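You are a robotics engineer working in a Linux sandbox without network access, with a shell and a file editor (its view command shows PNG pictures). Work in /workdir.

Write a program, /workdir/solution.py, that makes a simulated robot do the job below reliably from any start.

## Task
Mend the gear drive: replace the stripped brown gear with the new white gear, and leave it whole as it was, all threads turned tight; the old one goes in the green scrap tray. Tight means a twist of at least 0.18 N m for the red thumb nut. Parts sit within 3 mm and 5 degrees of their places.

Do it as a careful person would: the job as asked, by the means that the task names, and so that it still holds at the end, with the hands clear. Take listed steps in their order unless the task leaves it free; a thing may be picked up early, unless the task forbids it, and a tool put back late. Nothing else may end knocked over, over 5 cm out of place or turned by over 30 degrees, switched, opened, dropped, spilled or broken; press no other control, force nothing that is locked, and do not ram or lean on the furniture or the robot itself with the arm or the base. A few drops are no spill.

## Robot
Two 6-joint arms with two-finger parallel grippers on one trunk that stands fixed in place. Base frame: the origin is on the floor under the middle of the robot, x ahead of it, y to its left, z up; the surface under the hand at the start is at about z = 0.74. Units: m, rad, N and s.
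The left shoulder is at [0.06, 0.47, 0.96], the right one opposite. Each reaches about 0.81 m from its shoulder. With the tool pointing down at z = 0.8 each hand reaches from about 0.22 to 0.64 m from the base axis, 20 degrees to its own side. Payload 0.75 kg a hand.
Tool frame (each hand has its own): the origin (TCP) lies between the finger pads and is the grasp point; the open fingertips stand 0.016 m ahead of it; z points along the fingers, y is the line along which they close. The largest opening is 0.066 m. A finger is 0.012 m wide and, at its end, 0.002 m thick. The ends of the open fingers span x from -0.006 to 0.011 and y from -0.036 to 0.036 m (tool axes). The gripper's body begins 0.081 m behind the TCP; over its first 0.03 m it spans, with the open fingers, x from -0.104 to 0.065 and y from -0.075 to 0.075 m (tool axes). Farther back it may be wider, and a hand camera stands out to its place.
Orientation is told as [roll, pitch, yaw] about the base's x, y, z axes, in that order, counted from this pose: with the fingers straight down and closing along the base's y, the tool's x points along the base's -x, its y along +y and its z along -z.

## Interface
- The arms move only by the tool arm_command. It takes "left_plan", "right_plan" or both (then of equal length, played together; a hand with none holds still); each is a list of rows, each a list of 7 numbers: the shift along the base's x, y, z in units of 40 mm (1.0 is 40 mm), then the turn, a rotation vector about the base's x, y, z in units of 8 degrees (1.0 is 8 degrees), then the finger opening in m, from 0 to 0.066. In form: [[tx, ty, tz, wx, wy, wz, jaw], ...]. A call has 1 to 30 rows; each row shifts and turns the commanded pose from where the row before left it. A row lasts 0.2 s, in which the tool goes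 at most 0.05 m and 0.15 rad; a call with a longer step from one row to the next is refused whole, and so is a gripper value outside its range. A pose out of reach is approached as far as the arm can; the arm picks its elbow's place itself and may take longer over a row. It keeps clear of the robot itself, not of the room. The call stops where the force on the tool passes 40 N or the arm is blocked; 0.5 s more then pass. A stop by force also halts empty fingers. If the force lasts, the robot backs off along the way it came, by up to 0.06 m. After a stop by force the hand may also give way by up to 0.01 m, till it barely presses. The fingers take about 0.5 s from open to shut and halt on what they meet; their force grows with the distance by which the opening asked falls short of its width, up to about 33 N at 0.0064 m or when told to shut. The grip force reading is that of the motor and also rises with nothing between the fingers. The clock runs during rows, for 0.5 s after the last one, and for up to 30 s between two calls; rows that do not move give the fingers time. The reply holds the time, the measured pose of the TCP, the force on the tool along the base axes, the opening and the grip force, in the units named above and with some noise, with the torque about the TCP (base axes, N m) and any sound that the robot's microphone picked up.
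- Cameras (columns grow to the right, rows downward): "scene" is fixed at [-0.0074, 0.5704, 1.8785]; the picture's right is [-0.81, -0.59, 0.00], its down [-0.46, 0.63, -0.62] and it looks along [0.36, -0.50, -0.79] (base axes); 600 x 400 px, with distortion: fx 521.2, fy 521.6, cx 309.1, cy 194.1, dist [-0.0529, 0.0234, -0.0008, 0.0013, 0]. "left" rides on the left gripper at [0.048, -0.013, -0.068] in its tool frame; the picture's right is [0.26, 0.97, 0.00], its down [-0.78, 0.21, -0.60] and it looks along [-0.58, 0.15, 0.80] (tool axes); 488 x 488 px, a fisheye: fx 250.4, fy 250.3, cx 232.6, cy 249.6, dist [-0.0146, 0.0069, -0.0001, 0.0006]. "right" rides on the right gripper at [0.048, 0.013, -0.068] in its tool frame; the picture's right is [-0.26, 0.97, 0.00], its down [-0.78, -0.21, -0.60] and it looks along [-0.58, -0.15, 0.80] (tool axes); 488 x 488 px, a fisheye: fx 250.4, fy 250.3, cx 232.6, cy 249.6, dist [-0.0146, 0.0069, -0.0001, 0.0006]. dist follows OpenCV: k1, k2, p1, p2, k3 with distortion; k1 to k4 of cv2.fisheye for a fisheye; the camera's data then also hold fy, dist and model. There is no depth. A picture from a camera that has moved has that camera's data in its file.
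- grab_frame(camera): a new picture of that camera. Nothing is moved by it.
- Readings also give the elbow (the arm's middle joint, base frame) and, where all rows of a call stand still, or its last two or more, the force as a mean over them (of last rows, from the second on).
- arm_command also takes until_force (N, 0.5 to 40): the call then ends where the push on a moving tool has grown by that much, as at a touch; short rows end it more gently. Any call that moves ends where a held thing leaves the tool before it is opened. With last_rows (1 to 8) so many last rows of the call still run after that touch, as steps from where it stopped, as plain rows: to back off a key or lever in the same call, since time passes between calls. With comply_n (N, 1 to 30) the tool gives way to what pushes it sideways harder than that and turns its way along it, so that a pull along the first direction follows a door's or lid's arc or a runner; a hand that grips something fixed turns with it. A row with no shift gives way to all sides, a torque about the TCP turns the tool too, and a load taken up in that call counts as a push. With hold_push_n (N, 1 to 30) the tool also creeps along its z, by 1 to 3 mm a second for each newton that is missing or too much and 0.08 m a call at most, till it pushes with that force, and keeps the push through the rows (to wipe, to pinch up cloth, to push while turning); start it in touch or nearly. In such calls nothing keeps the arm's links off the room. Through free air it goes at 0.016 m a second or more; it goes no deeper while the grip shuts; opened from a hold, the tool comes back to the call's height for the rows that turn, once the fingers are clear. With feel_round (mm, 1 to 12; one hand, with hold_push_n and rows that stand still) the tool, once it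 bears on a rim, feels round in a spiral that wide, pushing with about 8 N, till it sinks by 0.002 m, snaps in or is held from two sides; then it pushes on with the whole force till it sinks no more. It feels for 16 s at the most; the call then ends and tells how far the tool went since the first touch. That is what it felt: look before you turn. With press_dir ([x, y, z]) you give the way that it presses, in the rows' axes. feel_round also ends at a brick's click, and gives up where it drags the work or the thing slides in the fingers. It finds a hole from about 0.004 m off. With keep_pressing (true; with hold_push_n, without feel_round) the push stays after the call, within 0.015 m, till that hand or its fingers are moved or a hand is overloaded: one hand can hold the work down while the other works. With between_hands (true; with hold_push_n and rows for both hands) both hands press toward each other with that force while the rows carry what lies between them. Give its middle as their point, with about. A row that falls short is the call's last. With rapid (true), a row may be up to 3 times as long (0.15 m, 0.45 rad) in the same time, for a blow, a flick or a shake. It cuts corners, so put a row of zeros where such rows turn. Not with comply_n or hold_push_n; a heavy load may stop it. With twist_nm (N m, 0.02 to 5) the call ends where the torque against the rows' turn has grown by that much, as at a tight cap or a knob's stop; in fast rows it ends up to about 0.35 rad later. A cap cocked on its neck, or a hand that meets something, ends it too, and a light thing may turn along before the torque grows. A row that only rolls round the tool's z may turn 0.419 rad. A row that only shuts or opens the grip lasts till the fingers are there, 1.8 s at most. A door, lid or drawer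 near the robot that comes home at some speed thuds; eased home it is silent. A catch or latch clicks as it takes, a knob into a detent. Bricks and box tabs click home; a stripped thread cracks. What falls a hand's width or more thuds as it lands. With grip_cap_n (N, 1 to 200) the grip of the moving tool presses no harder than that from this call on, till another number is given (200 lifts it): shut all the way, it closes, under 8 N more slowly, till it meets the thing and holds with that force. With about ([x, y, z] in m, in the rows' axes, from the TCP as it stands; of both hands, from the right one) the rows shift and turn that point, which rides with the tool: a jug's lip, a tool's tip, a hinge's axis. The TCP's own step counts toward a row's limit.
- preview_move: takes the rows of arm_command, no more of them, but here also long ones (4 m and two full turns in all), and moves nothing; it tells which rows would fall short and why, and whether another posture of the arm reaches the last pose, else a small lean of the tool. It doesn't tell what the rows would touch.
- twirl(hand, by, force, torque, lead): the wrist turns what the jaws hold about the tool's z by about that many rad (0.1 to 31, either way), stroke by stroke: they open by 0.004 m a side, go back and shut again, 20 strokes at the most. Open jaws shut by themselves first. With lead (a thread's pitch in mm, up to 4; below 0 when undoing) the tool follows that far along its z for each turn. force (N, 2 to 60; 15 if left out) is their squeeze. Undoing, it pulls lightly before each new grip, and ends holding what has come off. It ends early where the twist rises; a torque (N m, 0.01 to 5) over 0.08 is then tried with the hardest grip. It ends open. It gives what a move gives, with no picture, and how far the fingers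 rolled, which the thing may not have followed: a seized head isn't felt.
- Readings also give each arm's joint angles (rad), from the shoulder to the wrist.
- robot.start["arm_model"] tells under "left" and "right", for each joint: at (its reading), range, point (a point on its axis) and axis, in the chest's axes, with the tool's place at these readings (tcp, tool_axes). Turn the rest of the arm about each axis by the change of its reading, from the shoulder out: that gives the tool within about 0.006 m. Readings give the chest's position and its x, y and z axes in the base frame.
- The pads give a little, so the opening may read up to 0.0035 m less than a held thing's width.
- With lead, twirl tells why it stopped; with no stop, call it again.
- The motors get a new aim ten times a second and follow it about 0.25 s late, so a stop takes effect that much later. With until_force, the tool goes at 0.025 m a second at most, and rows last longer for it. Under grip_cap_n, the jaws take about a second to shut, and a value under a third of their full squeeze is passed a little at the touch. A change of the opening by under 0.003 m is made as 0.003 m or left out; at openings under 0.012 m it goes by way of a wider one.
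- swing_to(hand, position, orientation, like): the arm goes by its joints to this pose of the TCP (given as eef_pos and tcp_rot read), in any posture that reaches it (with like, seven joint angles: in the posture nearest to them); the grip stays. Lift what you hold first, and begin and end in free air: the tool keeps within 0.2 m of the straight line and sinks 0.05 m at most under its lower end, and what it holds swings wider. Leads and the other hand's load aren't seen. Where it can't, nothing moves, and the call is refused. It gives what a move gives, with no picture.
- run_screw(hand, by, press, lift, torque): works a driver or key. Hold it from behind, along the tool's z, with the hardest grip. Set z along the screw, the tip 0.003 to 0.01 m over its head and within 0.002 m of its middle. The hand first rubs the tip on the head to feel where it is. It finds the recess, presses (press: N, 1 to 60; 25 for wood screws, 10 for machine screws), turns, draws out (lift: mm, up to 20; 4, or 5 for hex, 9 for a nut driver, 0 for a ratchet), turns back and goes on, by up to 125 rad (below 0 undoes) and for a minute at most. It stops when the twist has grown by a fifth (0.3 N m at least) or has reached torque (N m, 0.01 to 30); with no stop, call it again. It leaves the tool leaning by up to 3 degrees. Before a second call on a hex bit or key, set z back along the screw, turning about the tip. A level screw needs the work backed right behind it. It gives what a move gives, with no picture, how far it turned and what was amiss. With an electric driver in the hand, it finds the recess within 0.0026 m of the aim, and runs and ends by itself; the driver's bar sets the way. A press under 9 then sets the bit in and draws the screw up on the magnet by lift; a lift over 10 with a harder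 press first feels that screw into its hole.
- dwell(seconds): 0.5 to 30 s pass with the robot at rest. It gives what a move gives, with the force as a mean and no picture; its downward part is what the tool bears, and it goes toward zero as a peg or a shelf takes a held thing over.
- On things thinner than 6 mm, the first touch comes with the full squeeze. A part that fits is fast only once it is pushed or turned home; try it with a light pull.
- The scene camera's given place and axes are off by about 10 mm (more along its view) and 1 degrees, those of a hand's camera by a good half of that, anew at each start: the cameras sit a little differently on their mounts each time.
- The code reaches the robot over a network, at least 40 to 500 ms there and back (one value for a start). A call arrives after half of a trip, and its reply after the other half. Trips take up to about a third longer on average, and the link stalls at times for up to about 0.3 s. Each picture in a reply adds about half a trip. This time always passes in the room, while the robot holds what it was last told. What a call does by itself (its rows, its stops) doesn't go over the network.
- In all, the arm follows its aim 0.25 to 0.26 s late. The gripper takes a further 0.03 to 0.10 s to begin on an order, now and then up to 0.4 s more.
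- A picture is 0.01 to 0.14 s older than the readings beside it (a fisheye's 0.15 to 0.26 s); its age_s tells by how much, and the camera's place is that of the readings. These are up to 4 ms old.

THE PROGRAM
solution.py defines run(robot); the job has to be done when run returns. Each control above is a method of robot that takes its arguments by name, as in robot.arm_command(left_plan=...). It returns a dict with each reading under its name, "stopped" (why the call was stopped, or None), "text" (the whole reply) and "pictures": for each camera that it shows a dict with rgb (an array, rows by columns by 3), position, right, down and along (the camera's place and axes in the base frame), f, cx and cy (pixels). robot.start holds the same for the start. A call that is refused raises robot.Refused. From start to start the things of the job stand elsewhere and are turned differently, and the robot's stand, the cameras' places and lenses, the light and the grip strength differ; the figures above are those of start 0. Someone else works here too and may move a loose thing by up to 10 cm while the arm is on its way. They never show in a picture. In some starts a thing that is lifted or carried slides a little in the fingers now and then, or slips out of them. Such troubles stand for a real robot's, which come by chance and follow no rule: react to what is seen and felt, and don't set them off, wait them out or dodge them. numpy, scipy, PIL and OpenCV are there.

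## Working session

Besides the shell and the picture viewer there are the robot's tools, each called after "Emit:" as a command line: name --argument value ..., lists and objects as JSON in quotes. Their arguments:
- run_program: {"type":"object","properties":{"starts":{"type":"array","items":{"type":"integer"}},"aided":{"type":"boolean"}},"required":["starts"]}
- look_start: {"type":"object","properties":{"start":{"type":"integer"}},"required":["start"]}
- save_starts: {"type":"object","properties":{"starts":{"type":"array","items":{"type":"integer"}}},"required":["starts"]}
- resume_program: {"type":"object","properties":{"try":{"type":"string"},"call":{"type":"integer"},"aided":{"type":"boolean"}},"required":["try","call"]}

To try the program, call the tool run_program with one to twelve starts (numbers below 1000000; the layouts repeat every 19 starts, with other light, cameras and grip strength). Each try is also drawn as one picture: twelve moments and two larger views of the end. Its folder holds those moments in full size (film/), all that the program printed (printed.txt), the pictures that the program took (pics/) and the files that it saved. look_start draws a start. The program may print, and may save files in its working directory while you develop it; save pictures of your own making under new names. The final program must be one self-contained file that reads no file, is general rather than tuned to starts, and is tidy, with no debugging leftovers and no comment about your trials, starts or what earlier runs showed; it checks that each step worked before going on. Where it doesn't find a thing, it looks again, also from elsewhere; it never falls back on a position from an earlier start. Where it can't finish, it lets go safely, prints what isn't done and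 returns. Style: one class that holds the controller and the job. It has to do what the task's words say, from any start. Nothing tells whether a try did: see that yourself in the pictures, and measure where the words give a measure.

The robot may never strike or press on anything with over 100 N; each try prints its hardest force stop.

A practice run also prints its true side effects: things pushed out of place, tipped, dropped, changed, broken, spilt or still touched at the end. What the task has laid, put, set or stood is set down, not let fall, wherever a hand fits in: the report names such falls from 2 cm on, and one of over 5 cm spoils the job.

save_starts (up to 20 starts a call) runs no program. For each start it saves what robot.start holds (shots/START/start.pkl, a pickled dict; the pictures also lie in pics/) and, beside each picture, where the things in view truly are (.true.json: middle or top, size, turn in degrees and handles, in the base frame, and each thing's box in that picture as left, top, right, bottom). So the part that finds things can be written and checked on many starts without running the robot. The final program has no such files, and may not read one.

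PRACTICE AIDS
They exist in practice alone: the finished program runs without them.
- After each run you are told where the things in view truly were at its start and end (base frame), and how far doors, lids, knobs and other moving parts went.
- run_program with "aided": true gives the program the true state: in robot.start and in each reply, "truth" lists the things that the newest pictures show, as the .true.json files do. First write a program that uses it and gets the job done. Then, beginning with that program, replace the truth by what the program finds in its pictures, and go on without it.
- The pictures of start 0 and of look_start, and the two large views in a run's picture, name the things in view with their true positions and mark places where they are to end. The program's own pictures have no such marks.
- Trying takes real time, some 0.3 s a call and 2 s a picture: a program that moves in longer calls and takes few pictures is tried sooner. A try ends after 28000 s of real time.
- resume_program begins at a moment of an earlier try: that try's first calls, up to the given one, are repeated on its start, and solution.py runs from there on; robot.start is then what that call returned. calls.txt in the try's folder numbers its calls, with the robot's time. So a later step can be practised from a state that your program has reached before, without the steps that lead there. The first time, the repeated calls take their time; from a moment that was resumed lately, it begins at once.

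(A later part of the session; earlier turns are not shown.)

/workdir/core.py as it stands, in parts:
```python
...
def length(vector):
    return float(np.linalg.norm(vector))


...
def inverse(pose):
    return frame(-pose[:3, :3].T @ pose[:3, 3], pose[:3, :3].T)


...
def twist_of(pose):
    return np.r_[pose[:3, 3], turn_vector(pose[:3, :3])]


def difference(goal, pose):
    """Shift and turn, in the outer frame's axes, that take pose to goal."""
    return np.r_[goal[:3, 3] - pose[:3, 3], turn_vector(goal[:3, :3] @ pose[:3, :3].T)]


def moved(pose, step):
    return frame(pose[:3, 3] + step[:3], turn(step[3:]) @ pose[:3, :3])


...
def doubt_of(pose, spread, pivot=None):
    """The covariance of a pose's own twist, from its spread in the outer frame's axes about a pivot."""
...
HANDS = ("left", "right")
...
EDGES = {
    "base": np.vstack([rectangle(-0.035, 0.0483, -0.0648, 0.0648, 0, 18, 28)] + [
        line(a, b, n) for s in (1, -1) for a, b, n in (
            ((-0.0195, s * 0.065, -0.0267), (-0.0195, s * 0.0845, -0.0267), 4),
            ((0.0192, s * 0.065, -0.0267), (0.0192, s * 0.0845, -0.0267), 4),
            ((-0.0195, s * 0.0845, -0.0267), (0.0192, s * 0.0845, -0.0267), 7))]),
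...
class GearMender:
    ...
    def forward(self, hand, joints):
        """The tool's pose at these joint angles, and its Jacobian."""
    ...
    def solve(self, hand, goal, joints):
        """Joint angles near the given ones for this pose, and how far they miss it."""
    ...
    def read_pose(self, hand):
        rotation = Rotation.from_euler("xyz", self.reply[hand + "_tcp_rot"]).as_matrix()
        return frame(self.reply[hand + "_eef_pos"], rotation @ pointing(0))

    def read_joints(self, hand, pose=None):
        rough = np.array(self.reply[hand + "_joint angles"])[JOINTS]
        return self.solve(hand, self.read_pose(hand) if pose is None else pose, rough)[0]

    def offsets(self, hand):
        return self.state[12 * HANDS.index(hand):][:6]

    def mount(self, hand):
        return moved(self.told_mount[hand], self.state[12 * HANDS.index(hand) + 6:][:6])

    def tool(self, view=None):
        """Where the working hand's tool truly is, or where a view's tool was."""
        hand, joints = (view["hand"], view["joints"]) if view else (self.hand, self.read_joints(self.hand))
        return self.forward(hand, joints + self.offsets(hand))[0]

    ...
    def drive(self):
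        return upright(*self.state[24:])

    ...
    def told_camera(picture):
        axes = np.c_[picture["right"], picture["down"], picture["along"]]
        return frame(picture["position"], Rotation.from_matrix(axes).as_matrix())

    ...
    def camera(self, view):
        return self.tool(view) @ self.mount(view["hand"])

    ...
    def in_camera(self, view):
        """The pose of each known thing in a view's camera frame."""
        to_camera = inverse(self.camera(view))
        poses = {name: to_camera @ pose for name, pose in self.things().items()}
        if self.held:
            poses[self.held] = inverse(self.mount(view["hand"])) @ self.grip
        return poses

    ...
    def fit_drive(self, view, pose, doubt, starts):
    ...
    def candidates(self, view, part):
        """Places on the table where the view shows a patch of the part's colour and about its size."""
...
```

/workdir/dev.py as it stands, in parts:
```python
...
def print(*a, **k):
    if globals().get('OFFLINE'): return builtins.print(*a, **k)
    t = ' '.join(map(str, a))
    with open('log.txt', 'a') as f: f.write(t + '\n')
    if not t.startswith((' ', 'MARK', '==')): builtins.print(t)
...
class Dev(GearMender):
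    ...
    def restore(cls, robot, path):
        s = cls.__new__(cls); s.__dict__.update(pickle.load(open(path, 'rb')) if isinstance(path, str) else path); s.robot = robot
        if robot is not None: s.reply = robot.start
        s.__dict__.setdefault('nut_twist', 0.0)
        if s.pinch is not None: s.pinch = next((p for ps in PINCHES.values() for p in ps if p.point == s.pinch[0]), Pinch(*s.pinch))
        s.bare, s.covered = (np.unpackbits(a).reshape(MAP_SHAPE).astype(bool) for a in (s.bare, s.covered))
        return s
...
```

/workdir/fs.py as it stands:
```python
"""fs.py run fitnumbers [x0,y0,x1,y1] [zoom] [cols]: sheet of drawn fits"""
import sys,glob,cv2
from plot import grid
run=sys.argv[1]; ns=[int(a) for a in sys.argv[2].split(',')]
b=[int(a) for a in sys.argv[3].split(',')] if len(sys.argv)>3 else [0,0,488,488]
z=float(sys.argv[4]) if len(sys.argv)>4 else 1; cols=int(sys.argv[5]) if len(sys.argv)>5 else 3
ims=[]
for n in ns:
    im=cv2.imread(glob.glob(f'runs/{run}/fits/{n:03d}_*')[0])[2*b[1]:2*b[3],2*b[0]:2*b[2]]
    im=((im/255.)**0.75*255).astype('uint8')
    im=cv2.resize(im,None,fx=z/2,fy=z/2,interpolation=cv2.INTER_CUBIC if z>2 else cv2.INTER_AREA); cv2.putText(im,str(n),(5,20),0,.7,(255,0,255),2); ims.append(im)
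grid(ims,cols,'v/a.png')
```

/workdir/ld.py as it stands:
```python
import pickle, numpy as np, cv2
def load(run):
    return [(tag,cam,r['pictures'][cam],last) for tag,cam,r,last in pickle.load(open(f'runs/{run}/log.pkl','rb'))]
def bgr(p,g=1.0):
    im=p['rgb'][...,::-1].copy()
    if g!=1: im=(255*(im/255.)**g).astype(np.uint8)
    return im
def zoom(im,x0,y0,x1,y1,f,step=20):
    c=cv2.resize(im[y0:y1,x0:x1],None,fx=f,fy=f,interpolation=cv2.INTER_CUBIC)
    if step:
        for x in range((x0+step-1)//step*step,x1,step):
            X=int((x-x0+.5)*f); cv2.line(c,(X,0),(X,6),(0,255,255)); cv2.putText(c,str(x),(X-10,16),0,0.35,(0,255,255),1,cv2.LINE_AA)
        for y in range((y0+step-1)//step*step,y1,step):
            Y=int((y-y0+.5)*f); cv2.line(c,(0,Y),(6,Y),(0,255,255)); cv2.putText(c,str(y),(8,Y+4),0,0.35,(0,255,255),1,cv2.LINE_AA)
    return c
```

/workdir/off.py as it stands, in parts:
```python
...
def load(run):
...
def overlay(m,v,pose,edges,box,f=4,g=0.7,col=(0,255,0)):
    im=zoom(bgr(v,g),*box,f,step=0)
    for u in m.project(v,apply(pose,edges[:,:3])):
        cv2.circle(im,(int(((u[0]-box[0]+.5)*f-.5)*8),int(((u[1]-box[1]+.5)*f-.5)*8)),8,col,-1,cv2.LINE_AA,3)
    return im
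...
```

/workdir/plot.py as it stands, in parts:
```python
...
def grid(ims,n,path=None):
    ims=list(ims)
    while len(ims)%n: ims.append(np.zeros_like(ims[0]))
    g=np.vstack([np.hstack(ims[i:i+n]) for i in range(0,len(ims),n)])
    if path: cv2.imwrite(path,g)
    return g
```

```bash
cd /workdir && grep -v "settle\|grip merits" runs/017_start10/log.txt | head -52 | cut -c1-150; python fs.py 017_start10 9,10,11,12,13,14,15,16,17,18,37,38 0,0,488,400 0.8 4
```

```text
    fit 1 vNone fingers n=92 share=0.96 [ 0.2  0.4 -0.2 -0.7  0.1  0.6]
    fit 2 vNone fingers n=92 share=0.93 [-0.3 -0.   0.7 -0.  -0.2 -0.2]
    fit 3 v0 drive n=273 share=0.81 [-0.7  2.8 -1.4  3.2  0.8  2.3]
    fit 4 v0 drive n=260 share=0.41 [-0.9 -1.1 -3.5 -1.5 -0.7  1.5]
    fit 5 v1 drive n=264 share=0.80 [-0.3  1.  -0.5 -0.   0.1  0. ]
    fit 6 v2 drive n=235 share=0.77 [ 0.4 -0.1  0.  -0.   0.1  0. ]
    fit 7 v3 drive n=292 share=0.72 [-1.3  0.3  0.7  0.  -0.4  0. ]
    fit 8 v4 drive n=265 share=0.79 [ 0.4  0.7  0.1  0.1 -0.4  0. ]
    fit 9 v5 drive n=236 share=0.82 [ 0.1 -0.3  0.1  0.  -0.1 -0. ]
    fit 10 v6 drive n=274 share=0.75 [-4.5  3.3  3.3  3.8  3.1  2.2]
    fit 11 v6 drive n=264 share=0.35 [ 4.1 -0.3  1.  -0.7 -4.1  1. ]
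    fit 12 v7 drive n=278 share=0.80 [ 0.9  0.9  0.1  0.  -0.1 -0.2]
    fit 13 v8 drive n=293 share=0.70 [-1.3 -0.6 -0.  -0.   0.2 -0.1]
    fit 14 v9 drive n=243 share=0.67 [-0.1 -0.5 -0.1  0.2  0.2 -0.1]
    fit 15 v10 drive n=256 share=0.73 [-0.8 -0.3 -0.5  0.1 -0.1  0. ]
    fit 16 v11 drive n=246 share=0.75 [ 0.2 -0.1 -0.   0.   0.1  0. ]
    fit 17 v13 tray n=80 share=0.59 [ 0.8  0.5 -0.   0.1 -0.   0.5]
    fit 18 v14 tray n=96 share=0.63 [-0.3  0.8 -0.1  0.1 -0.   0.2]
   = tray mid [0.5582 0.1018 0.7505] tilt 0 iou 0.91 share 0.61 merit 1.59 T [0.554, 0.112, 0.752] -105.0 0
    fit 19 v16 white n=119 share=0.51 [ 1.7 -0.7  1.3 -2.4 -1.5  0.1]
    fit 20 v17 white n=123 share=0.53 [-1.1 -0.3  1.8  0.6 -1.1 -0.1]
   = white mid [0.344  0.1353 0.7307] tilt 165 iou 0.94 share 0.52 merit 0.95 T [0.337, 0.142, 0.756] -120.0 0
    fit 21 v16 white n=139 share=0.66 [-0.6 -0.1 -2.  -0.7 -0.3 -0.1]
    fit 22 v17 white n=129 share=0.71 [-0.1  1.  -0.3  0.1  0.   0. ]
   = white mid [0.3416 0.1348 0.7517] tilt 1 iou 0.94 share 0.68 merit 1.60 T [0.337, 0.142, 0.756] -120.0 0
    fit 23 v16 white n=139 share=0.59 [ 0.9  0.2 -0.2  0.   0.  -0. ]
    fit 24 v17 white n=131 share=0.63 [-0.6  0.6 -0.2 -0.   0.   0. ]
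   = white mid [0.3411 0.1353 0.7551] tilt 0 iou 0.95 share 0.61 merit 1.62 T [0.337, 0.142, 0.756] -120.0 0
    fit 25 v16 white n=120 share=0.48 [ 0.9  1.   2.4  1.1 -1.2 -0. ]
    fit 26 v17 white n=119 share=0.56 [-0.3  0.4  0.6 -0.5  0.1  0. ]
   = white mid [0.341  0.1341 0.731 ] tilt 173 iou 0.94 share 0.52 merit 0.98 T [0.337, 0.142, 0.756] -120.0 0
    fit 27 v16 white n=121 share=0.49 [1.3 1.9 1.  1.4 0.4 0. ]
    fit 28 v17 white n=121 share=0.33 [-0.4 -0.2  0.3  0.3  0.1  0. ]
   = white mid [0.338  0.1398 0.7398] tilt 161 iou 0.86 share 0.41 merit 0.94 T [0.337, 0.142, 0.756] -120.0 0
    fit 29 v16 white n=122 share=0.48 [-0.2  0.5  1.4  1.  -1.5 -0. ]
    fit 30 v17 white n=122 share=0.49 [ 0.4 -0.5  0.2 -0.1  0.3 -0. ]
   = white mid [0.345  0.1313 0.7372] tilt 142 iou 0.93 share 0.49 merit 1.03 T [0.337, 0.142, 0.756] -120.0 0
    fit 31 v16 white n=99 share=0.71 [ 1.3 -0.4 -3.  -2.3 -3.1  0. ]
    fit 32 v17 white n=130 share=0.55 [-1.1 -0.3  1.3 -0.1  0.2  0. ]
   = white mid [0.3394 0.1356 0.7487] tilt 16 iou 0.92 share 0.63 merit 1.38 T [0.337, 0.142, 0.756] -120.0 0
    fit 33 v16 white n=138 share=0.58 [-1.2  2.4 -0.2  0.   0.   0. ]
    fit 34 v17 white n=129 share=0.62 [ 0.1 -0.8 -0.2  0.  -0.   0. ]
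   = white mid [0.3411 0.1354 0.7551] tilt 0 iou 0.95 share 0.60 merit 1.61 T [0.337, 0.142, 0.756] -120.0 0
    fit 35 v16 white n=122 share=0.52 [ 1.6  1.1  1.1  2.  -1.  -0. ]
    fit 36 v17 white n=121 share=0.43 [-0.9 -1.2  1.   1.4  0.3 -0.1]
   = white mid [0.3433 0.1373 0.7321] tilt 163 iou 0.94 share 0.47 merit 0.93 T [0.337, 0.142, 0.756] -120.0 0
== nut table
MARK nut_table t 56.4
MARK unscrew t 56.4
    fit 37 v18 drive n=206 share=0.15 [-1.6 -0.1 -0.7 -0.   0.1 -0. ]
    fit 38 v18 nut n=67 share=0.11 [-0.2  0.  -2.4 -0.  -0.  -0. ]
   = nut mid [ 0.4251 -0.0163  0.8181] tilt 0 iou 0.42 share 0.11  T [0.424, -0.009, 0.821] -90.0 0
```

View /workdir/v/a.png

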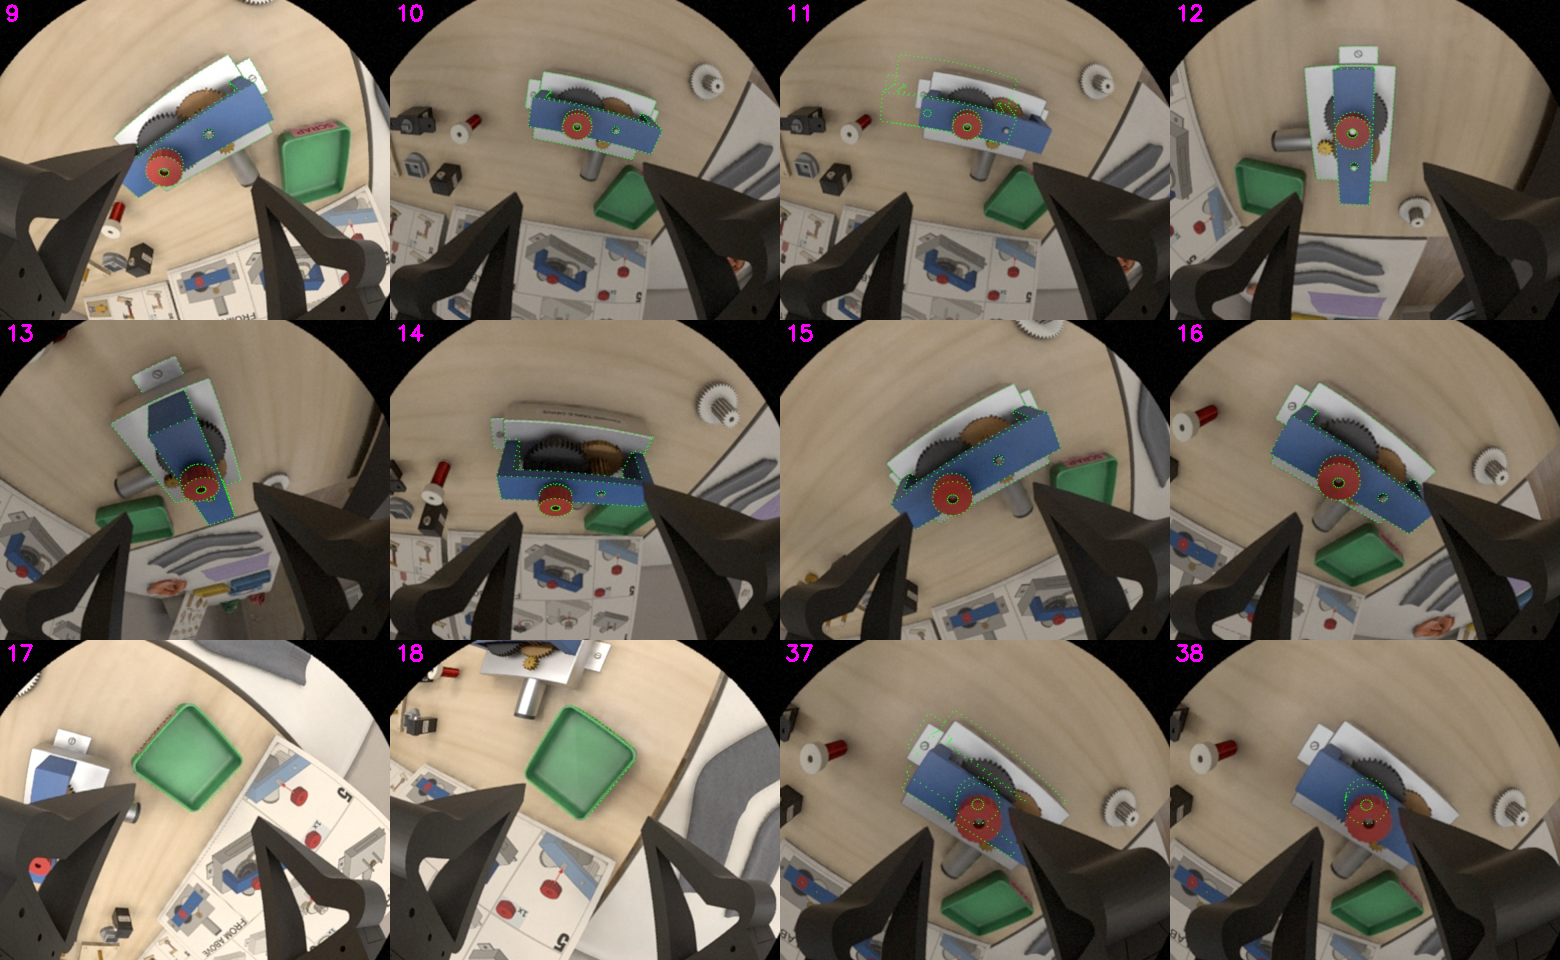

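```bash
cd /workdir && cat > t17.py <<'E'
from off import *
import glob
for run in sorted(glob.glob('runs/01[67]_*')):
    V=pickle.load(open(run+'/views.pkl','rb'))
    ds=[]
    for i,(v,s) in enumerate(V):
        m=Dev.restore(None,s)
        d=difference(m.tool(v),m.tool())*K
        ds.append(length(d[:3]))
        if length(d[:3])>0.8 or length(d[3:])>0.3: print(run,i,d.round(1),v.get('age_s'))
    print(run,len(V),np.percentile(ds,[50,90,100]).round(2))
E
python t17.py | tail -60; sed -n 38,50p runs/017_start10/calls.txt | cut -c1-200
```

```text
runs/017_start7 3 [-0.6  0.8  0.2 -0.1  0.1 -0.1] 0.217
runs/017_start7 4 [-0.   1.8 -0.3  0.2  0.1  0. ] 0.226
runs/017_start7 7 [ 0.7 -0.3  0.2  0.2 -0.1 -0.1] 0.259
runs/017_start7 13 [-0.2  1.3 -0.5 -0.   0.1  0. ] 0.226
runs/017_start7 17 [ 1.   0.   0.3  0.2 -0.  -0. ] 0.24
runs/017_start7 33 [ 0.7 -0.5 -0.1  0.1 -0.  -0. ] 0.231
runs/017_start7 35 [ 1.  -0.2 -0.1  0.1 -0.1 -0.1] 0.243
runs/017_start7 36 [ 1.  -0.   0.   0.2 -0.1 -0. ] 0.243
runs/017_start7 37 [ 0.9 -0.3  0.2  0.1 -0.   0. ] 0.246
runs/017_start7 40 [ 0.5 -0.6  0.1  0.1  0.  -0.1] 0.242
runs/017_start7 44 [-0.4  0.7  0.1 -0.   0.  -0. ] 0.243
runs/017_start7 45 [-0.6  0.5  0.2 -0.1  0.  -0.1] 0.228
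runs/017_start7 47 [ 0.7 -0.5  0.2  0.2 -0.   0. ] 0.243
runs/017_start7 56 [-0.6  0.6 -0.3 -0.1  0.1  0. ] 0.234
runs/017_start7 60 [-0.3  1.2 -0.4 -0.   0.1  0. ] 0.223
runs/017_start7 63 [0.64 0.98 1.78]
runs/017_start8 2 [ 0.5  0.8 -0.2  0.  -0.1  0. ] 0.217
runs/017_start8 3 [ 1.6  1.  -0.6 -0.  -0.1  0. ] 0.21
runs/017_start8 4 [ 1.9  0.7  0.2 -0.1 -0.   0. ] 0.208
runs/017_start8 5 [ 1.   1.2  0.2 -0.  -0.1 -0. ] 0.213
runs/017_start8 12 [ 0.8  0.9  0.2 -0.  -0.1  0. ] 0.224
runs/017_start8 13 [ 1.4  1.7  0.5  0.  -0.   0. ] 0.223
runs/017_start8 15 [ 1.   1.1  0.  -0.  -0.  -0. ] 0.234
runs/017_start8 16 [ 1.5  1.2  0.9 -0.  -0.  -0.1] 0.219
runs/017_start8 21 [ 1.5  1.2 -0.1 -0.1 -0.1 -0. ] 0.218
runs/017_start8 22 [ 1.1  1.  -0.1 -0.  -0.   0. ] 0.227
runs/017_start8 23 [ 1.1  1.2  0.2  0.  -0.1 -0. ] 0.227
runs/017_start8 27 [ 0.5  1.1 -0.1 -0.  -0.   0. ] 0.239
runs/017_start8 28 [ 0.4  1.1 -0.   0.   0.  -0. ] 0.222
runs/017_start8 29 [ 0.9  0.4  1.3 -0.2 -0.2  0.1] 0.223
runs/017_start8 30 [ 0.9  0.8  0.3 -0.  -0.  -0. ] 0.236
runs/017_start8 31 [ 0.8  1.2  0.3 -0.1 -0.1 -0. ] 0.212
runs/017_start8 32 [ 0.9  1.4  0.2  0.  -0.  -0.1] 0.21
runs/017_start8 33 [ 0.8  1.3  0.2  0.  -0.  -0. ] 0.23
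runs/017_start8 38 [ 0.9  1.2  0.1 -0.1 -0.   0. ] 0.237
runs/017_start8 39 [ 0.9  1.  -0.   0.  -0.   0. ] 0.216
runs/017_start8 40 [ 1.3  0.9 -0.2 -0.1  0.  -0. ] 0.238
runs/017_start8 41 [ 1.6  1.1  0.1 -0.1 -0.   0.1] 0.24
runs/017_start8 42 [ 1.2  1.2  0.2 -0.  -0.   0. ] 0.21
runs/017_start8 43 [ 0.8  1.3 -0.1  0.   0.   0. ] 0.226
runs/017_start8 44 [ 0.9  1.3 -0.  -0.1 -0.1 -0. ] 0.218
runs/017_start8 45 [ 0.7  1.1  0.   0.  -0.1  0.1] 0.222
runs/017_start8 48 [ 0.6 -0.7  0.4 -0.1 -0.  -0.1] 0.218
runs/017_start8 49 [ 0.7  1.2  0.3  0.  -0.1 -0. ] 0.216
runs/017_start8 50 [ 0.4  1.1  0.1 -0.1 -0.1  0.1] 0.224
runs/017_start8 51 [ 0.3  0.9  0.3  0.  -0.1  0. ] 0.23
runs/017_start8 52 [ 1.1  1.1  0.3 -0.  -0.  -0.1] 0.239
runs/017_start8 54 [ 0.4  1.1  0.3  0.  -0.1 -0. ] 0.223
runs/017_start8 58 [1.06 1.81 2.24]
runs/017_start9 3 [ 0.3  1.  -0.5 -0.   0.2  0. ] 0.165
runs/017_start9 4 [ 1.2  1.6 -0.2  0.   0.3 -0.1] 0.151
runs/017_start9 13 [ 0.3  1.5 -0.1 -0.   0.1  0. ] 0.163
runs/017_start9 25 [-0.9 -0.4 -1.2 -0.2  0.3 -0. ] 0.17
runs/017_start9 27 [-0.2  1.  -0.3  0.   0.1  0. ] 0.152
runs/017_start9 28 [-0.2  0.7 -0.5 -0.1  0.1 -0. ] 0.152
runs/017_start9 40 [ 0.9  0.5  0.1 -0.   0.1 -0. ] 0.187
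runs/017_start9 41 [ 0.6  0.6  0.4  0.   0.2 -0.1] 0.177
runs/017_start9 49 [-0.5  0.6  0.  -0.1  0.   0. ] 0.171
runs/017_start9 51 [-0.2  0.9  0.  -0.1  0.1  0.1] 0.172
runs/017_start9 57 [0.46 0.95 2.  ]
38 56.4 s arm_command
39 56.5 s grab_frame
40 60.8 s arm_command
41 61.7 s arm_command
42 65.7 s arm_command
43 65.8 s grab_frame
44 67.4 s arm_command
45 68.3 s arm_command
46 70.1 s arm_command
47 70.2 s grab_frame
48 73.9 s arm_command
49 77.9 s arm_command
50 78.0 s grab_frame
```

```bash
cd /workdir && cat > t17.py <<'E'
from off import *
import glob
for run in sorted(glob.glob('runs/01[67]_*')):
    V=pickle.load(open(run+'/views.pkl','rb'))
    D={'left':[],'right':[]}
    for i,(v,s) in enumerate(V):
        m=Dev.restore(None,s)
        d=twist_of(inverse(m.tool())@m.tool(v))*K
        D[v['hand']].append(d)
        if length(d[:3])>3: print('   big',run,i,d.round(1),v.get('age_s'))
    print(run[5:],*[f'{h} med {np.median(D[h],0)[:3].round(1)} sd {np.std(D[h],0)[:3].round(1)}' for h in D])
M=pickle.load(open('runs/017_start10/moves.pkl','rb'))
for k in M:
    if 50<k['t']<62: print(k['t'],k['h'],len(k['Q']),k['stop'],(k['Q'][-1]-k['q1']).round(3),k['Q'][-4:].round(2))
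E
python t17.py; sed -n 33,41p runs/017_start10/calls.txt; sed -n 1,12p runs/017_start10/calls.txt
```

```text
016_start1 left med [-0.2  0.9  0.3] sd [0.3 0.7 0.2] right med [ 0.4  0.2 -0.2] sd [0.2 0.1 0.2]
016_start12 left med [-0.8  0.   0.2] sd [0.5 0.5 0.2] right med [-0.3 -0.1 -0.1] sd [0.2 0.2 0.1]
016_start4 left med [0.7 0.3 0.2] sd [0.8 0.3 0.2] right med [ 0.3 -0.3  0. ] sd [0.2 0.2 0.2]
017_start0 left med [-0.8  0.1  0.3] sd [0.4 0.8 0.2] right med [0.3 0.2 0.1] sd [0.3 0.2 0.1]
017_start10 left med [ 0.2 -1.  -0. ] sd [0.2 0.6 0.2] right med [-0.1 -0.5  0.2] sd [0.3 0.3 0.2]
017_start11 left med [ 0.1  0.7 -0.1] sd [0.4 0.3 0.2] right med [-0.1 -0.3 -0.3] sd [0.2 0.2 0.2]
017_start13 left med [ 0.7 -0.3 -0.4] sd [0.7 0.5 0.2] right med [-0.5 -0.2  0.1] sd [0.3 0.3 0.6]
017_start18 left med [-0.5 -0.9 -0.1] sd [0.4 0.4 0.2] right med [-0.2  0.4  0. ] sd [0.3 0.2 0.2]
017_start2 left med [-1.   0.5  0.2] sd [0.4 0.7 0.4] right med [-0.1  0.5  0.1] sd [0.2 0.2 0.2]
017_start3 left med [-0.8 -0.2 -0.2] sd [0.5 0.3 0.2] right med [0.1 0.2 0. ] sd [0.2 0.2 0.2]
017_start5 left med [-0.6  0.6  0.2] sd [0.3 0.7 0.3] right med [-0.4  0.3  0.2] sd [0.2 0.2 0.2]
017_start6 left med [-0.2 -0.7 -0.3] sd [0.4 0.4 0.3] right med [-0.2  0.2  0.2] sd [0.3 0.2 0.2]
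017_start7 left med [ 0.5 -0.   0. ] sd [0.4 0.3 0.3] right med [ 0.  -0.6 -0.1] sd [0.2 0.2 0.2]
017_start8 left med [ 0.3  1.4 -0.2] sd [0.5 0.4 0.2] right med [ 0.1  0.  -0.1] sd [0.2 0.2 0.2]
017_start9 left med [0.7 0.2 0. ] sd [0.5 0.3 0.2] right med [ 0.1  0.3 -0.1] sd [0.3 0.2 0.2]
52.1 left 7 None [-0.01  -0.012  0.027 -0.003 -0.014  0.001] [[ 0.7   0.74  0.88  0.13  1.46  0.14]
 [ 0.76  0.74  0.84  0.08  1.5   0.08]
 [ 0.83  0.75  0.79  0.03  1.55  0.02]
 [ 0.9   0.77  0.71 -0.02  1.61 -0.04]]
54.5 left 6 None [ 0.005 -0.009  0.011 -0.001 -0.003  0.001] [[ 0.99  0.54  1.32 -0.21  1.29 -0.17]
 [ 1.02  0.49  1.47 -0.28  1.2  -0.22]
 [ 1.05  0.46  1.61 -0.34  1.11 -0.27]
 [ 1.07  0.43  1.74 -0.4   1.02 -0.32]]
56.4 left 4 None [ 0.007 -0.    -0.002 -0.001  0.001  0.014] [[ 0.97  0.44  1.69 -0.21  1.06 -0.19]
 [ 0.86  0.44  1.67 -0.02  1.07 -0.04]
 [ 0.76  0.44  1.69  0.17  1.06  0.1 ]
 [ 0.66  0.43  1.74  0.36  1.02  0.23]]
60.8 left 10 None [-0.     0.02  -0.009 -0.004  0.003 -0.004] [[ 0.42 -0.11  2.11  0.1   1.19  0.26]
 [ 0.37 -0.17  2.13  0.06  1.24  0.25]
 [ 0.32 -0.23  2.14  0.02  1.29  0.25]
 [ 0.26 -0.29  2.15 -0.02  1.34  0.23]]
33 49.4 s grab_frame
34 52.1 s arm_command
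35 52.1 s grab_frame
36 54.5 s arm_command
37 54.5 s grab_frame
38 56.4 s arm_command
39 56.5 s grab_frame
40 60.8 s arm_command
41 61.7 s arm_command
1 3.2 s arm_command
2 6.0 s arm_command
3 6.1 s grab_frame
4 8.2 s arm_command
5 8.2 s grab_frame
6 10.1 s arm_command
7 10.2 s grab_frame
8 12.9 s arm_command
9 13.0 s grab_frame
10 14.7 s arm_command
11 14.8 s grab_frame
12 17.1 s arm_command
```

```bash
cd /workdir && cat > t18.py <<'E'
from off import *
L=load('017_start10'); ims=[]
for i in [11,18,19,20,21,22,23,24]:
    m,v=L[i]; P=m.in_camera(v)['base']
    print(i,v['hand'],v['age_s'],v['joints'].round(3),m.reply['time_s'],m.tool(v)[:3,3].round(3),v['jaw'],[(p.round(3),round(s,2)) for p,s in m.candidates(v,'nut')])
    ims.append(overlay(m,v,P,np.vstack([EDGES['base'],EDGES['bridge']]),[0,0,488,400],0.8))
grid(ims,4,'v/a.png')
M=pickle.load(open('runs/017_start10/moves.pkl','rb'))
for k in M:
    if 62<k['t']<68 or 160<k['t']<170: print(k['t'],k['h'],len(k['Q']),k['stop'],(k['Q'][-1]-k['q1']).round(3),k['F'],'\n',k['q0'].round(2),'\n',k['Q'][-5:].round(2))
E
python t18.py
```

```text
11 right 0.179 [0.895 0.882 0.81  0.086 1.33  0.026] 36.8 [ 0.421 -0.006  0.866] 0.066 [(array([ 0.465, -0.149,  0.759]), np.float64(0.36))]
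18 right 0.175 [0.872 1.087 0.425 0.077 1.64  0.021] 65.7 [ 0.432 -0.016  0.861] 0.0409 [(array([ 0.474, -0.145,  0.759]), np.float64(0.38))]
19 right 0.18 [0.877 0.694 0.839 0.081 1.476 0.019] 70.1 [ 0.413 -0.034  0.962] 0.066 [(array([ 0.463, -0.148,  0.759]), np.float64(1.33)), (array([0.445, 0.001, 0.759]), np.float64(0.56))]
20 left 0.238 [ 1.021  1.04   0.675 -0.352  1.446 -0.541] 77.9 [ 0.42  -0.007  0.827] 0.066 [(array([ 0.464, -0.142,  0.759]), np.float64(0.7))]
21 left 0.24 [0.721 1.046 0.609 0.293 1.492 0.481] 81.0 [0.464 0.024 0.842] 0.066 []
22 right 0.169 [0.485 0.674 1.371 0.441 1.082 0.367] 88.6 [ 0.474 -0.173  0.827] 0.066 []
23 right 0.164 [ 0.831  0.643  1.403 -0.272  1.053 -0.336] 90.5 [ 0.441 -0.133  0.834] 0.066 [(array([ 0.461, -0.155,  0.759]), np.float64(1.17))]
24 right 0.164 [0.916 0.351 1.414 0.081 1.347 0.006] 93.1 [ 0.333 -0.104  0.961] 0.066 [(array([ 0.461, -0.153,  0.759]), np.float64(0.9)), (array([0.468, 0.023, 0.759]), np.float64(0.52))]
65.7 right 15 None [ 0.006 -0.085  0.148  0.006 -0.096 -0.003] [-10.2, -12.6, -0.2] 
 [ 0.27 -0.33  2.15  0.08  1.28  0.3 ] 
 [[0.8  0.51 1.37 0.08 1.24 0.18]
 [0.82 0.61 1.23 0.08 1.28 0.14]
 [0.84 0.71 1.07 0.08 1.34 0.1 ]
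 [0.86 0.83 0.87 0.08 1.42 0.06]
 [0.88 1.   0.57 0.08 1.55 0.02]]
67.4 right 2 None [-0.001 -0.001 -0.005  0.     0.007  0.   ] [14.2, 16.5, -0.4] 
 [0.87 1.09 0.42 0.08 1.64 0.02] 
 [[0.87 1.04 0.5  0.08 1.59 0.02]
 [0.87 1.   0.56 0.08 1.55 0.02]]
163.3 right 14 None [-0.009 -0.009  0.01   0.    -0.001 -0.006] [-9.2, 6.5, 1.0] 
 [0.33 0.52 1.15 0.09 1.46 0.01] 
 [[-0.3   0.56  1.41  0.34  1.14  0.25]
 [-0.36  0.59  1.39  0.36  1.13  0.28]
 [-0.42  0.63  1.36  0.39  1.12  0.32]
 [-0.47  0.67  1.32  0.41  1.11  0.36]
 [-0.52  0.71  1.27  0.43  1.1   0.41]]
165.2 right 4 None [ 0.061 -0.003  0.006 -0.006 -0.009  0.017] [10.9, -9.3, -4.8] 
 [-0.51  0.72  1.26  0.43  1.11  0.42] 
 [[-0.44  0.73  1.22  0.25  1.14  0.22]
 [-0.36  0.73  1.21  0.08  1.15  0.02]
 [-0.28  0.73  1.23 -0.09  1.14 -0.18]
 [-0.2   0.71  1.27 -0.26  1.1  -0.37]]
167.1 right 13 stopped in row 3 (right hand): the force on the tool passed its limit at 40 N (the readings are from after the stop); the commanded pose is now the measured one [ 0.522 -0.931  0.768  0.351  0.207  0.637] [-9.0, 2.1, 0.7] 
 [-0.26  0.72  1.27 -0.26  1.11 -0.39] 
 [[ 0.02 -0.04  2.04 -0.03  1.1   0.01]
 [ 0.07 -0.11  2.08  0.    1.14  0.07]
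 [ 0.13 -0.18  2.11  0.03  1.18  0.14]
 [ 0.19 -0.24  2.13  0.06  1.22  0.21]
 [ 0.26 -0.29  2.15  0.08  1.27  0.29]]
168.5 right 2 None [ 0.001 -0.018  0.015 -0.001 -0.001  0.003] [0.0, 0.3, -5.6] 
 [-0.26  0.64  1.38 -0.27  1.06 -0.34] 
 [[-0.26  0.63  1.37 -0.27  1.07 -0.35]
 [-0.26  0.62  1.37 -0.26  1.08 -0.35]]
```

View /workdir/v/a.png

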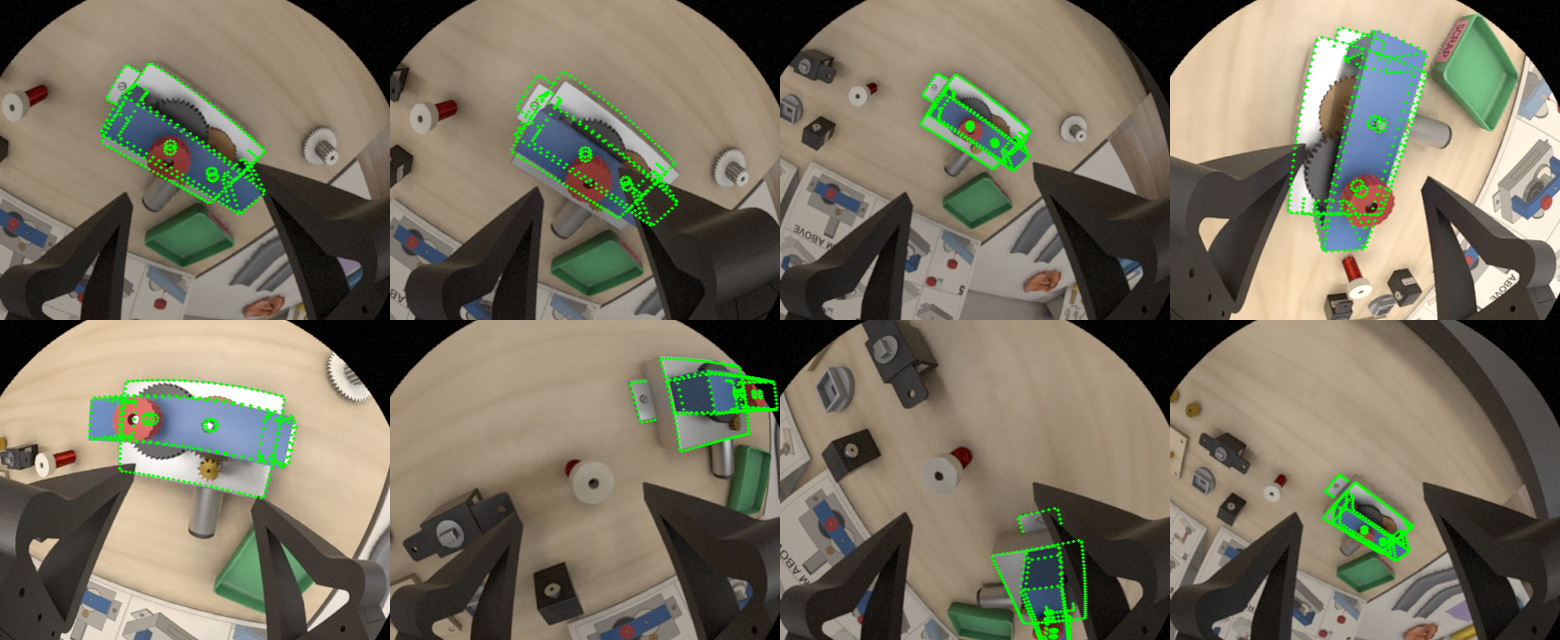

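```bash
cd /workdir && cat > t19.py <<'E'
from off import *
L=load('017_start10')
m,v=L[18]; P=m.in_camera(v)['base']
best=None
for dx in (-.012,0,.012):
  for dy in (-.012,0,.012):
    G=moved(m.drive(),np.array([dx,dy,0,0,0,0]))
    m.quiet=True
    f=m.fit_drive(v,inverse(m.camera(v))@G,doubt_of(G,[.005,.005,.005,.02,.02,.02]),8)
    if best is None or f[1]>best[1]: best=f
cam=m.drive()@inverse(best[0]); print(best[1],(difference(cam@inverse(m.mount('right')),m.tool(v))*K).round(1))
print(m.reply['right_joint angles'],v['joints'].round(3),m.read_joints('right').round(3))
M=pickle.load(open('runs/017_start10/moves.pkl','rb'))
k=[k for k in M if k['t']==65.7][0]
for q in k['Q']: print(q.round(2),m.forward('right',q+m.offsets('right'))[0][:3,3].round(3))
print(m.tool(v)[:3,3])
# statistics of drive-fit innovations in all runs
import re,glob
for f in sorted(glob.glob('runs/01[67]_*/log.txt')):
    t=open(f).read(); t=t[t.find('== nut table'):]
    print(f[5:-8],re.findall(r'drive n=\d+ share=(\S+)',t))
E
python t19.py
```

```text
0.7490184839734616 [-4.  -4.4 -8.1 -1.2  0.9 -0.2]
[0.873, 1.091, 0.0, 0.417, 0.077, 1.646, 0.021] [0.872 1.087 0.425 0.077 1.64  0.021] [0.873 1.089 0.419 0.077 1.645 0.021]
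[ 0.35 -0.27  2.12  0.08  1.24  0.32] [ 0.314 -0.373  0.979]
[ 0.42 -0.2   2.09  0.08  1.22  0.34] [ 0.322 -0.348  0.971]
[ 0.49 -0.13  2.04  0.08  1.19  0.34] [ 0.33  -0.322  0.963]
[ 0.55 -0.06  1.99  0.08  1.17  0.34] [ 0.338 -0.296  0.955]
[0.6  0.02 1.93 0.08 1.16 0.33] [ 0.346 -0.27   0.947]
[0.64 0.1  1.86 0.08 1.16 0.31] [ 0.355 -0.245  0.939]
[0.68 0.17 1.78 0.08 1.16 0.29] [ 0.363 -0.219  0.931]
[0.71 0.25 1.69 0.08 1.16 0.27] [ 0.371 -0.193  0.923]
[0.75 0.34 1.59 0.08 1.18 0.24] [ 0.379 -0.168  0.915]
[0.77 0.42 1.49 0.08 1.2  0.21] [ 0.387 -0.142  0.907]
[0.8  0.51 1.37 0.08 1.24 0.18] [ 0.395 -0.116  0.899]
[0.82 0.61 1.23 0.08 1.28 0.14] [ 0.403 -0.091  0.891]
[0.84 0.71 1.07 0.08 1.34 0.1 ] [ 0.411 -0.065  0.883]
[0.86 0.83 0.87 0.08 1.42 0.06] [ 0.419 -0.039  0.875]
[0.88 1.   0.57 0.08 1.55 0.02] [ 0.427 -0.014  0.867]
[ 0.4322 -0.0158  0.8609]
016_start1 ['0.86', '0.95', '0.86', '0.85']
016_start12 ['0.86', '0.94', '0.86', '0.81']
016_start4 ['0.87', '0.96', '0.83', '0.84']
017_start0 []
017_start10 ['0.15']
017_start11 ['0.81', '0.85', '0.95', '0.85', '0.82']
017_start13 ['0.79', '0.88', '0.91', '0.86', '0.79']
017_start18 ['0.82', '0.86', '0.93', '0.84']
017_start2 ['0.84', '0.88', '0.93', '0.88', '0.83']
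017_start3 ['0.81', '0.83', '0.93', '0.85', '0.84']
017_start5 ['0.83', '0.88', '0.96', '0.84', '0.86']
017_start6 ['0.79', '0.86', '0.95', '0.78']
017_start7 ['0.75', '0.82', '0.90', '0.87', '0.77']
017_start8 ['0.88', '0.85', '0.92', '0.87', '0.89', '0.85']
017_start9 ['0.81', '0.86', '0.93', '0.87', '0.82']
```

```bash
cd /workdir && cat > t17.py <<'E'
from off import *
import glob
for run in sorted(glob.glob('runs/017_*'))[:9]:
    V=pickle.load(open(run+'/views.pkl','rb'))
    for h in HANDS:
        A=[];B=[];W=[]
        for i,(v,s) in enumerate(V):
            if v['hand']!=h: continue
            m=Dev.restore(None,s)
            T=m.read_pose(h); Pv=m.told_camera(v)@inverse(m.told_mount[h])
            d=difference(Pv,T)*K
            A.append(np.c_[T[:3,:3],np.eye(3)]); B.append(d[:3]); W.append(d[3:])
        A=np.vstack(A);B=np.concatenate(B)
        x=np.linalg.solve(A.T@A+0.05*np.eye(6),A.T@B)
        x1=np.linalg.lstsq(A[:,:3],B,rcond=None)[0]
        print(run[9:],h,len(B)//3,'tool',x[:3].round(1),'base',x[3:].round(1),'res %.2f'%(A@x-B).std(),'tool only %.2f'%(A[:,:3]@x1-B).std(),'rot',np.mean(W,0).round(2),np.std(W,0).round(2))
E
python t17.py; python -c "
import pickle;s=pickle.load(open('/workdir/shots/8/start.pkl','rb'));print({k:v for k,v in s.items() if k not in ('pictures','text','arm_model')}); print({k:v for k,v in s['pictures']['left'].items() if k!='rgb'})"
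```

```text
start0 left 14 tool [0.4 1.  0.3] base [ 0.5 -1.5  0.2] res 0.14 tool only 0.55 rot [ 0.02 -0.03 -0.02] [0.04 0.04 0.04]
start0 right 24 tool [0.1 0.4 0.8] base [-0.  -0.4  0.7] res 0.14 tool only 0.21 rot [-0.01 -0.    0.04] [0.04 0.03 0.04]
start10 left 21 tool [-0.8 -1.2  0.5] base [-0.6  0.9  0.4] res 0.16 tool only 0.37 rot [0.02 0.04 0.  ] [0.06 0.04 0.04]
start10 right 22 tool [ 0.  -0.8  0.8] base [-0.1  0.3  0.8] res 0.14 tool only 0.23 rot [ 0.06 -0.04 -0.08] [0.05 0.03 0.03]
start11 left 16 tool [ 0.8 -0.1  0.3] base [0.9 0.1 0.5] res 0.15 tool only 0.31 rot [-0.1   0.    0.05] [0.05 0.06 0.04]
start11 right 47 tool [-0.  -0.1  0. ] base [ 0.2 -0.2  0.4] res 0.15 tool only 0.18 rot [-0.01  0.02  0.02] [0.04 0.04 0.04]
start13 left 39 tool [ 0.2 -1.3  0.5] base [0.4 1.3 0.8] res 0.16 tool only 0.45 rot [ 0.02  0.03 -0.01] [0.05 0.05 0.03]
start13 right 22 tool [ 0.  -0.   0.7] base [0.4 0.2 0.5] res 0.38 tool only 0.40 rot [ 0.05 -0.02  0.05] [0.11 0.07 0.04]
start18 left 35 tool [-1.3 -0.4  0.6] base [-1.   0.3  0.6] res 0.16 tool only 0.35 rot [ 0.07 -0.03  0.1 ] [0.05 0.07 0.04]
start18 right 122 tool [-0.3  0.2  0.6] base [-0.2  0.2  0.6] res 0.19 tool only 0.24 rot [-0.01  0.02 -0.05] [0.09 0.07 0.04]
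start2 left 24 tool [0.1 1.3 0.6] base [ 0.3 -1.3  0.6] res 0.14 tool only 0.53 rot [-0.01  0.02 -0.01] [0.03 0.04 0.04]
start2 right 39 tool [-0.4  0.6  0.2] base [-0.2 -0.3  0.1] res 0.16 tool only 0.20 rot [-0.02 -0.   -0.07] [0.07 0.05 0.05]
start3 left 20 tool [-0.9  0.6  0.1] base [-0.7 -0.7  0.4] res 0.14 tool only 0.31 rot [ 0.02 -0.01 -0.01] [0.04 0.06 0.04]
start3 right 39 tool [-0.   0.1  0.5] base [-0.3  0.   0.5] res 0.15 tool only 0.19 rot [0.01 0.02 0.01] [0.05 0.05 0.04]
start5 left 18 tool [0.6 1.1 0.3] base [ 0.6 -1.1  0.3] res 0.18 tool only 0.45 rot [-0.04 -0.04  0.04] [0.07 0.04 0.05]
start5 right 39 tool [-0.5  0.5  0.8] base [ 0.  -0.3  0.6] res 0.16 tool only 0.18 rot [0.06 0.02 0.01] [0.03 0.05 0.03]
start6 left 19 tool [-1.2 -0.5  0.6] base [-1.   0.5  0.7] res 0.15 tool only 0.35 rot [-0.06 -0.04 -0.01] [0.08 0.09 0.07]
start6 right 133 tool [-0.3 -0.1  0.8] base [-0.3  0.2  0.6] res 0.17 tool only 0.22 rot [ 0.01 -0.02  0.01] [0.06 0.05 0.05]
{'stopped': None, 'time_s': 0.0, 'left_eef_pos': [0.3771, 0.1792, 0.9844], 'left_tcp_rot': [0.016, 0.016, -0.003], 'left_force': [0.7, 0.4, -0.8], 'left_moment': [0.0, 0.04, -0.04], 'left_grip_width': 0.0659, 'left_finger_force': 0.0, 'left_joint angles': [0.742, 0.276, 0.0, 1.457, 0.0, 1.431, 0.738], 'left_elbow': [0.162, 0.3761, 1.233], 'right_eef_pos': [0.3442, -0.0772, 1.0277], 'right_tcp_rot': [-0.019, 0.014, 0.005], 'right_force': [-0.7, 0.5, 0.3], 'right_moment': [-0.02, 0.02, 0.01], 'right_grip_width': 0.0659, 'right_finger_force': 0.1, 'right_joint angles': [0.944, 0.476, 0.0, 1.0, 0.0, 1.688, 0.939], 'right_elbow': [0.1719, -0.316, 1.199], 'chest position': [-0.0, 0.0001, 0.9599], 'chest axes': [[1.0, 0.0, 0.0], [0.0, 1.0, 0.0], [0.0, 0.0, 1.0]]}
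{'position': array([0.3319, 0.1653, 1.0532]), 'right': array([-0.2529,  0.9673,  0.0184]), 'down': array([0.786 , 0.1943, 0.5868]), 'along': array([ 0.5641,  0.1629, -0.8095]), 'f': 250.4, 'cx': 232.6, 'cy': 249.6, 'fy': 250.3, 'dist': array([-0.0146,  0.0069, -0.0001,  0.0006]), 'model': 'fisheye', 'age_s': 0.229}
```

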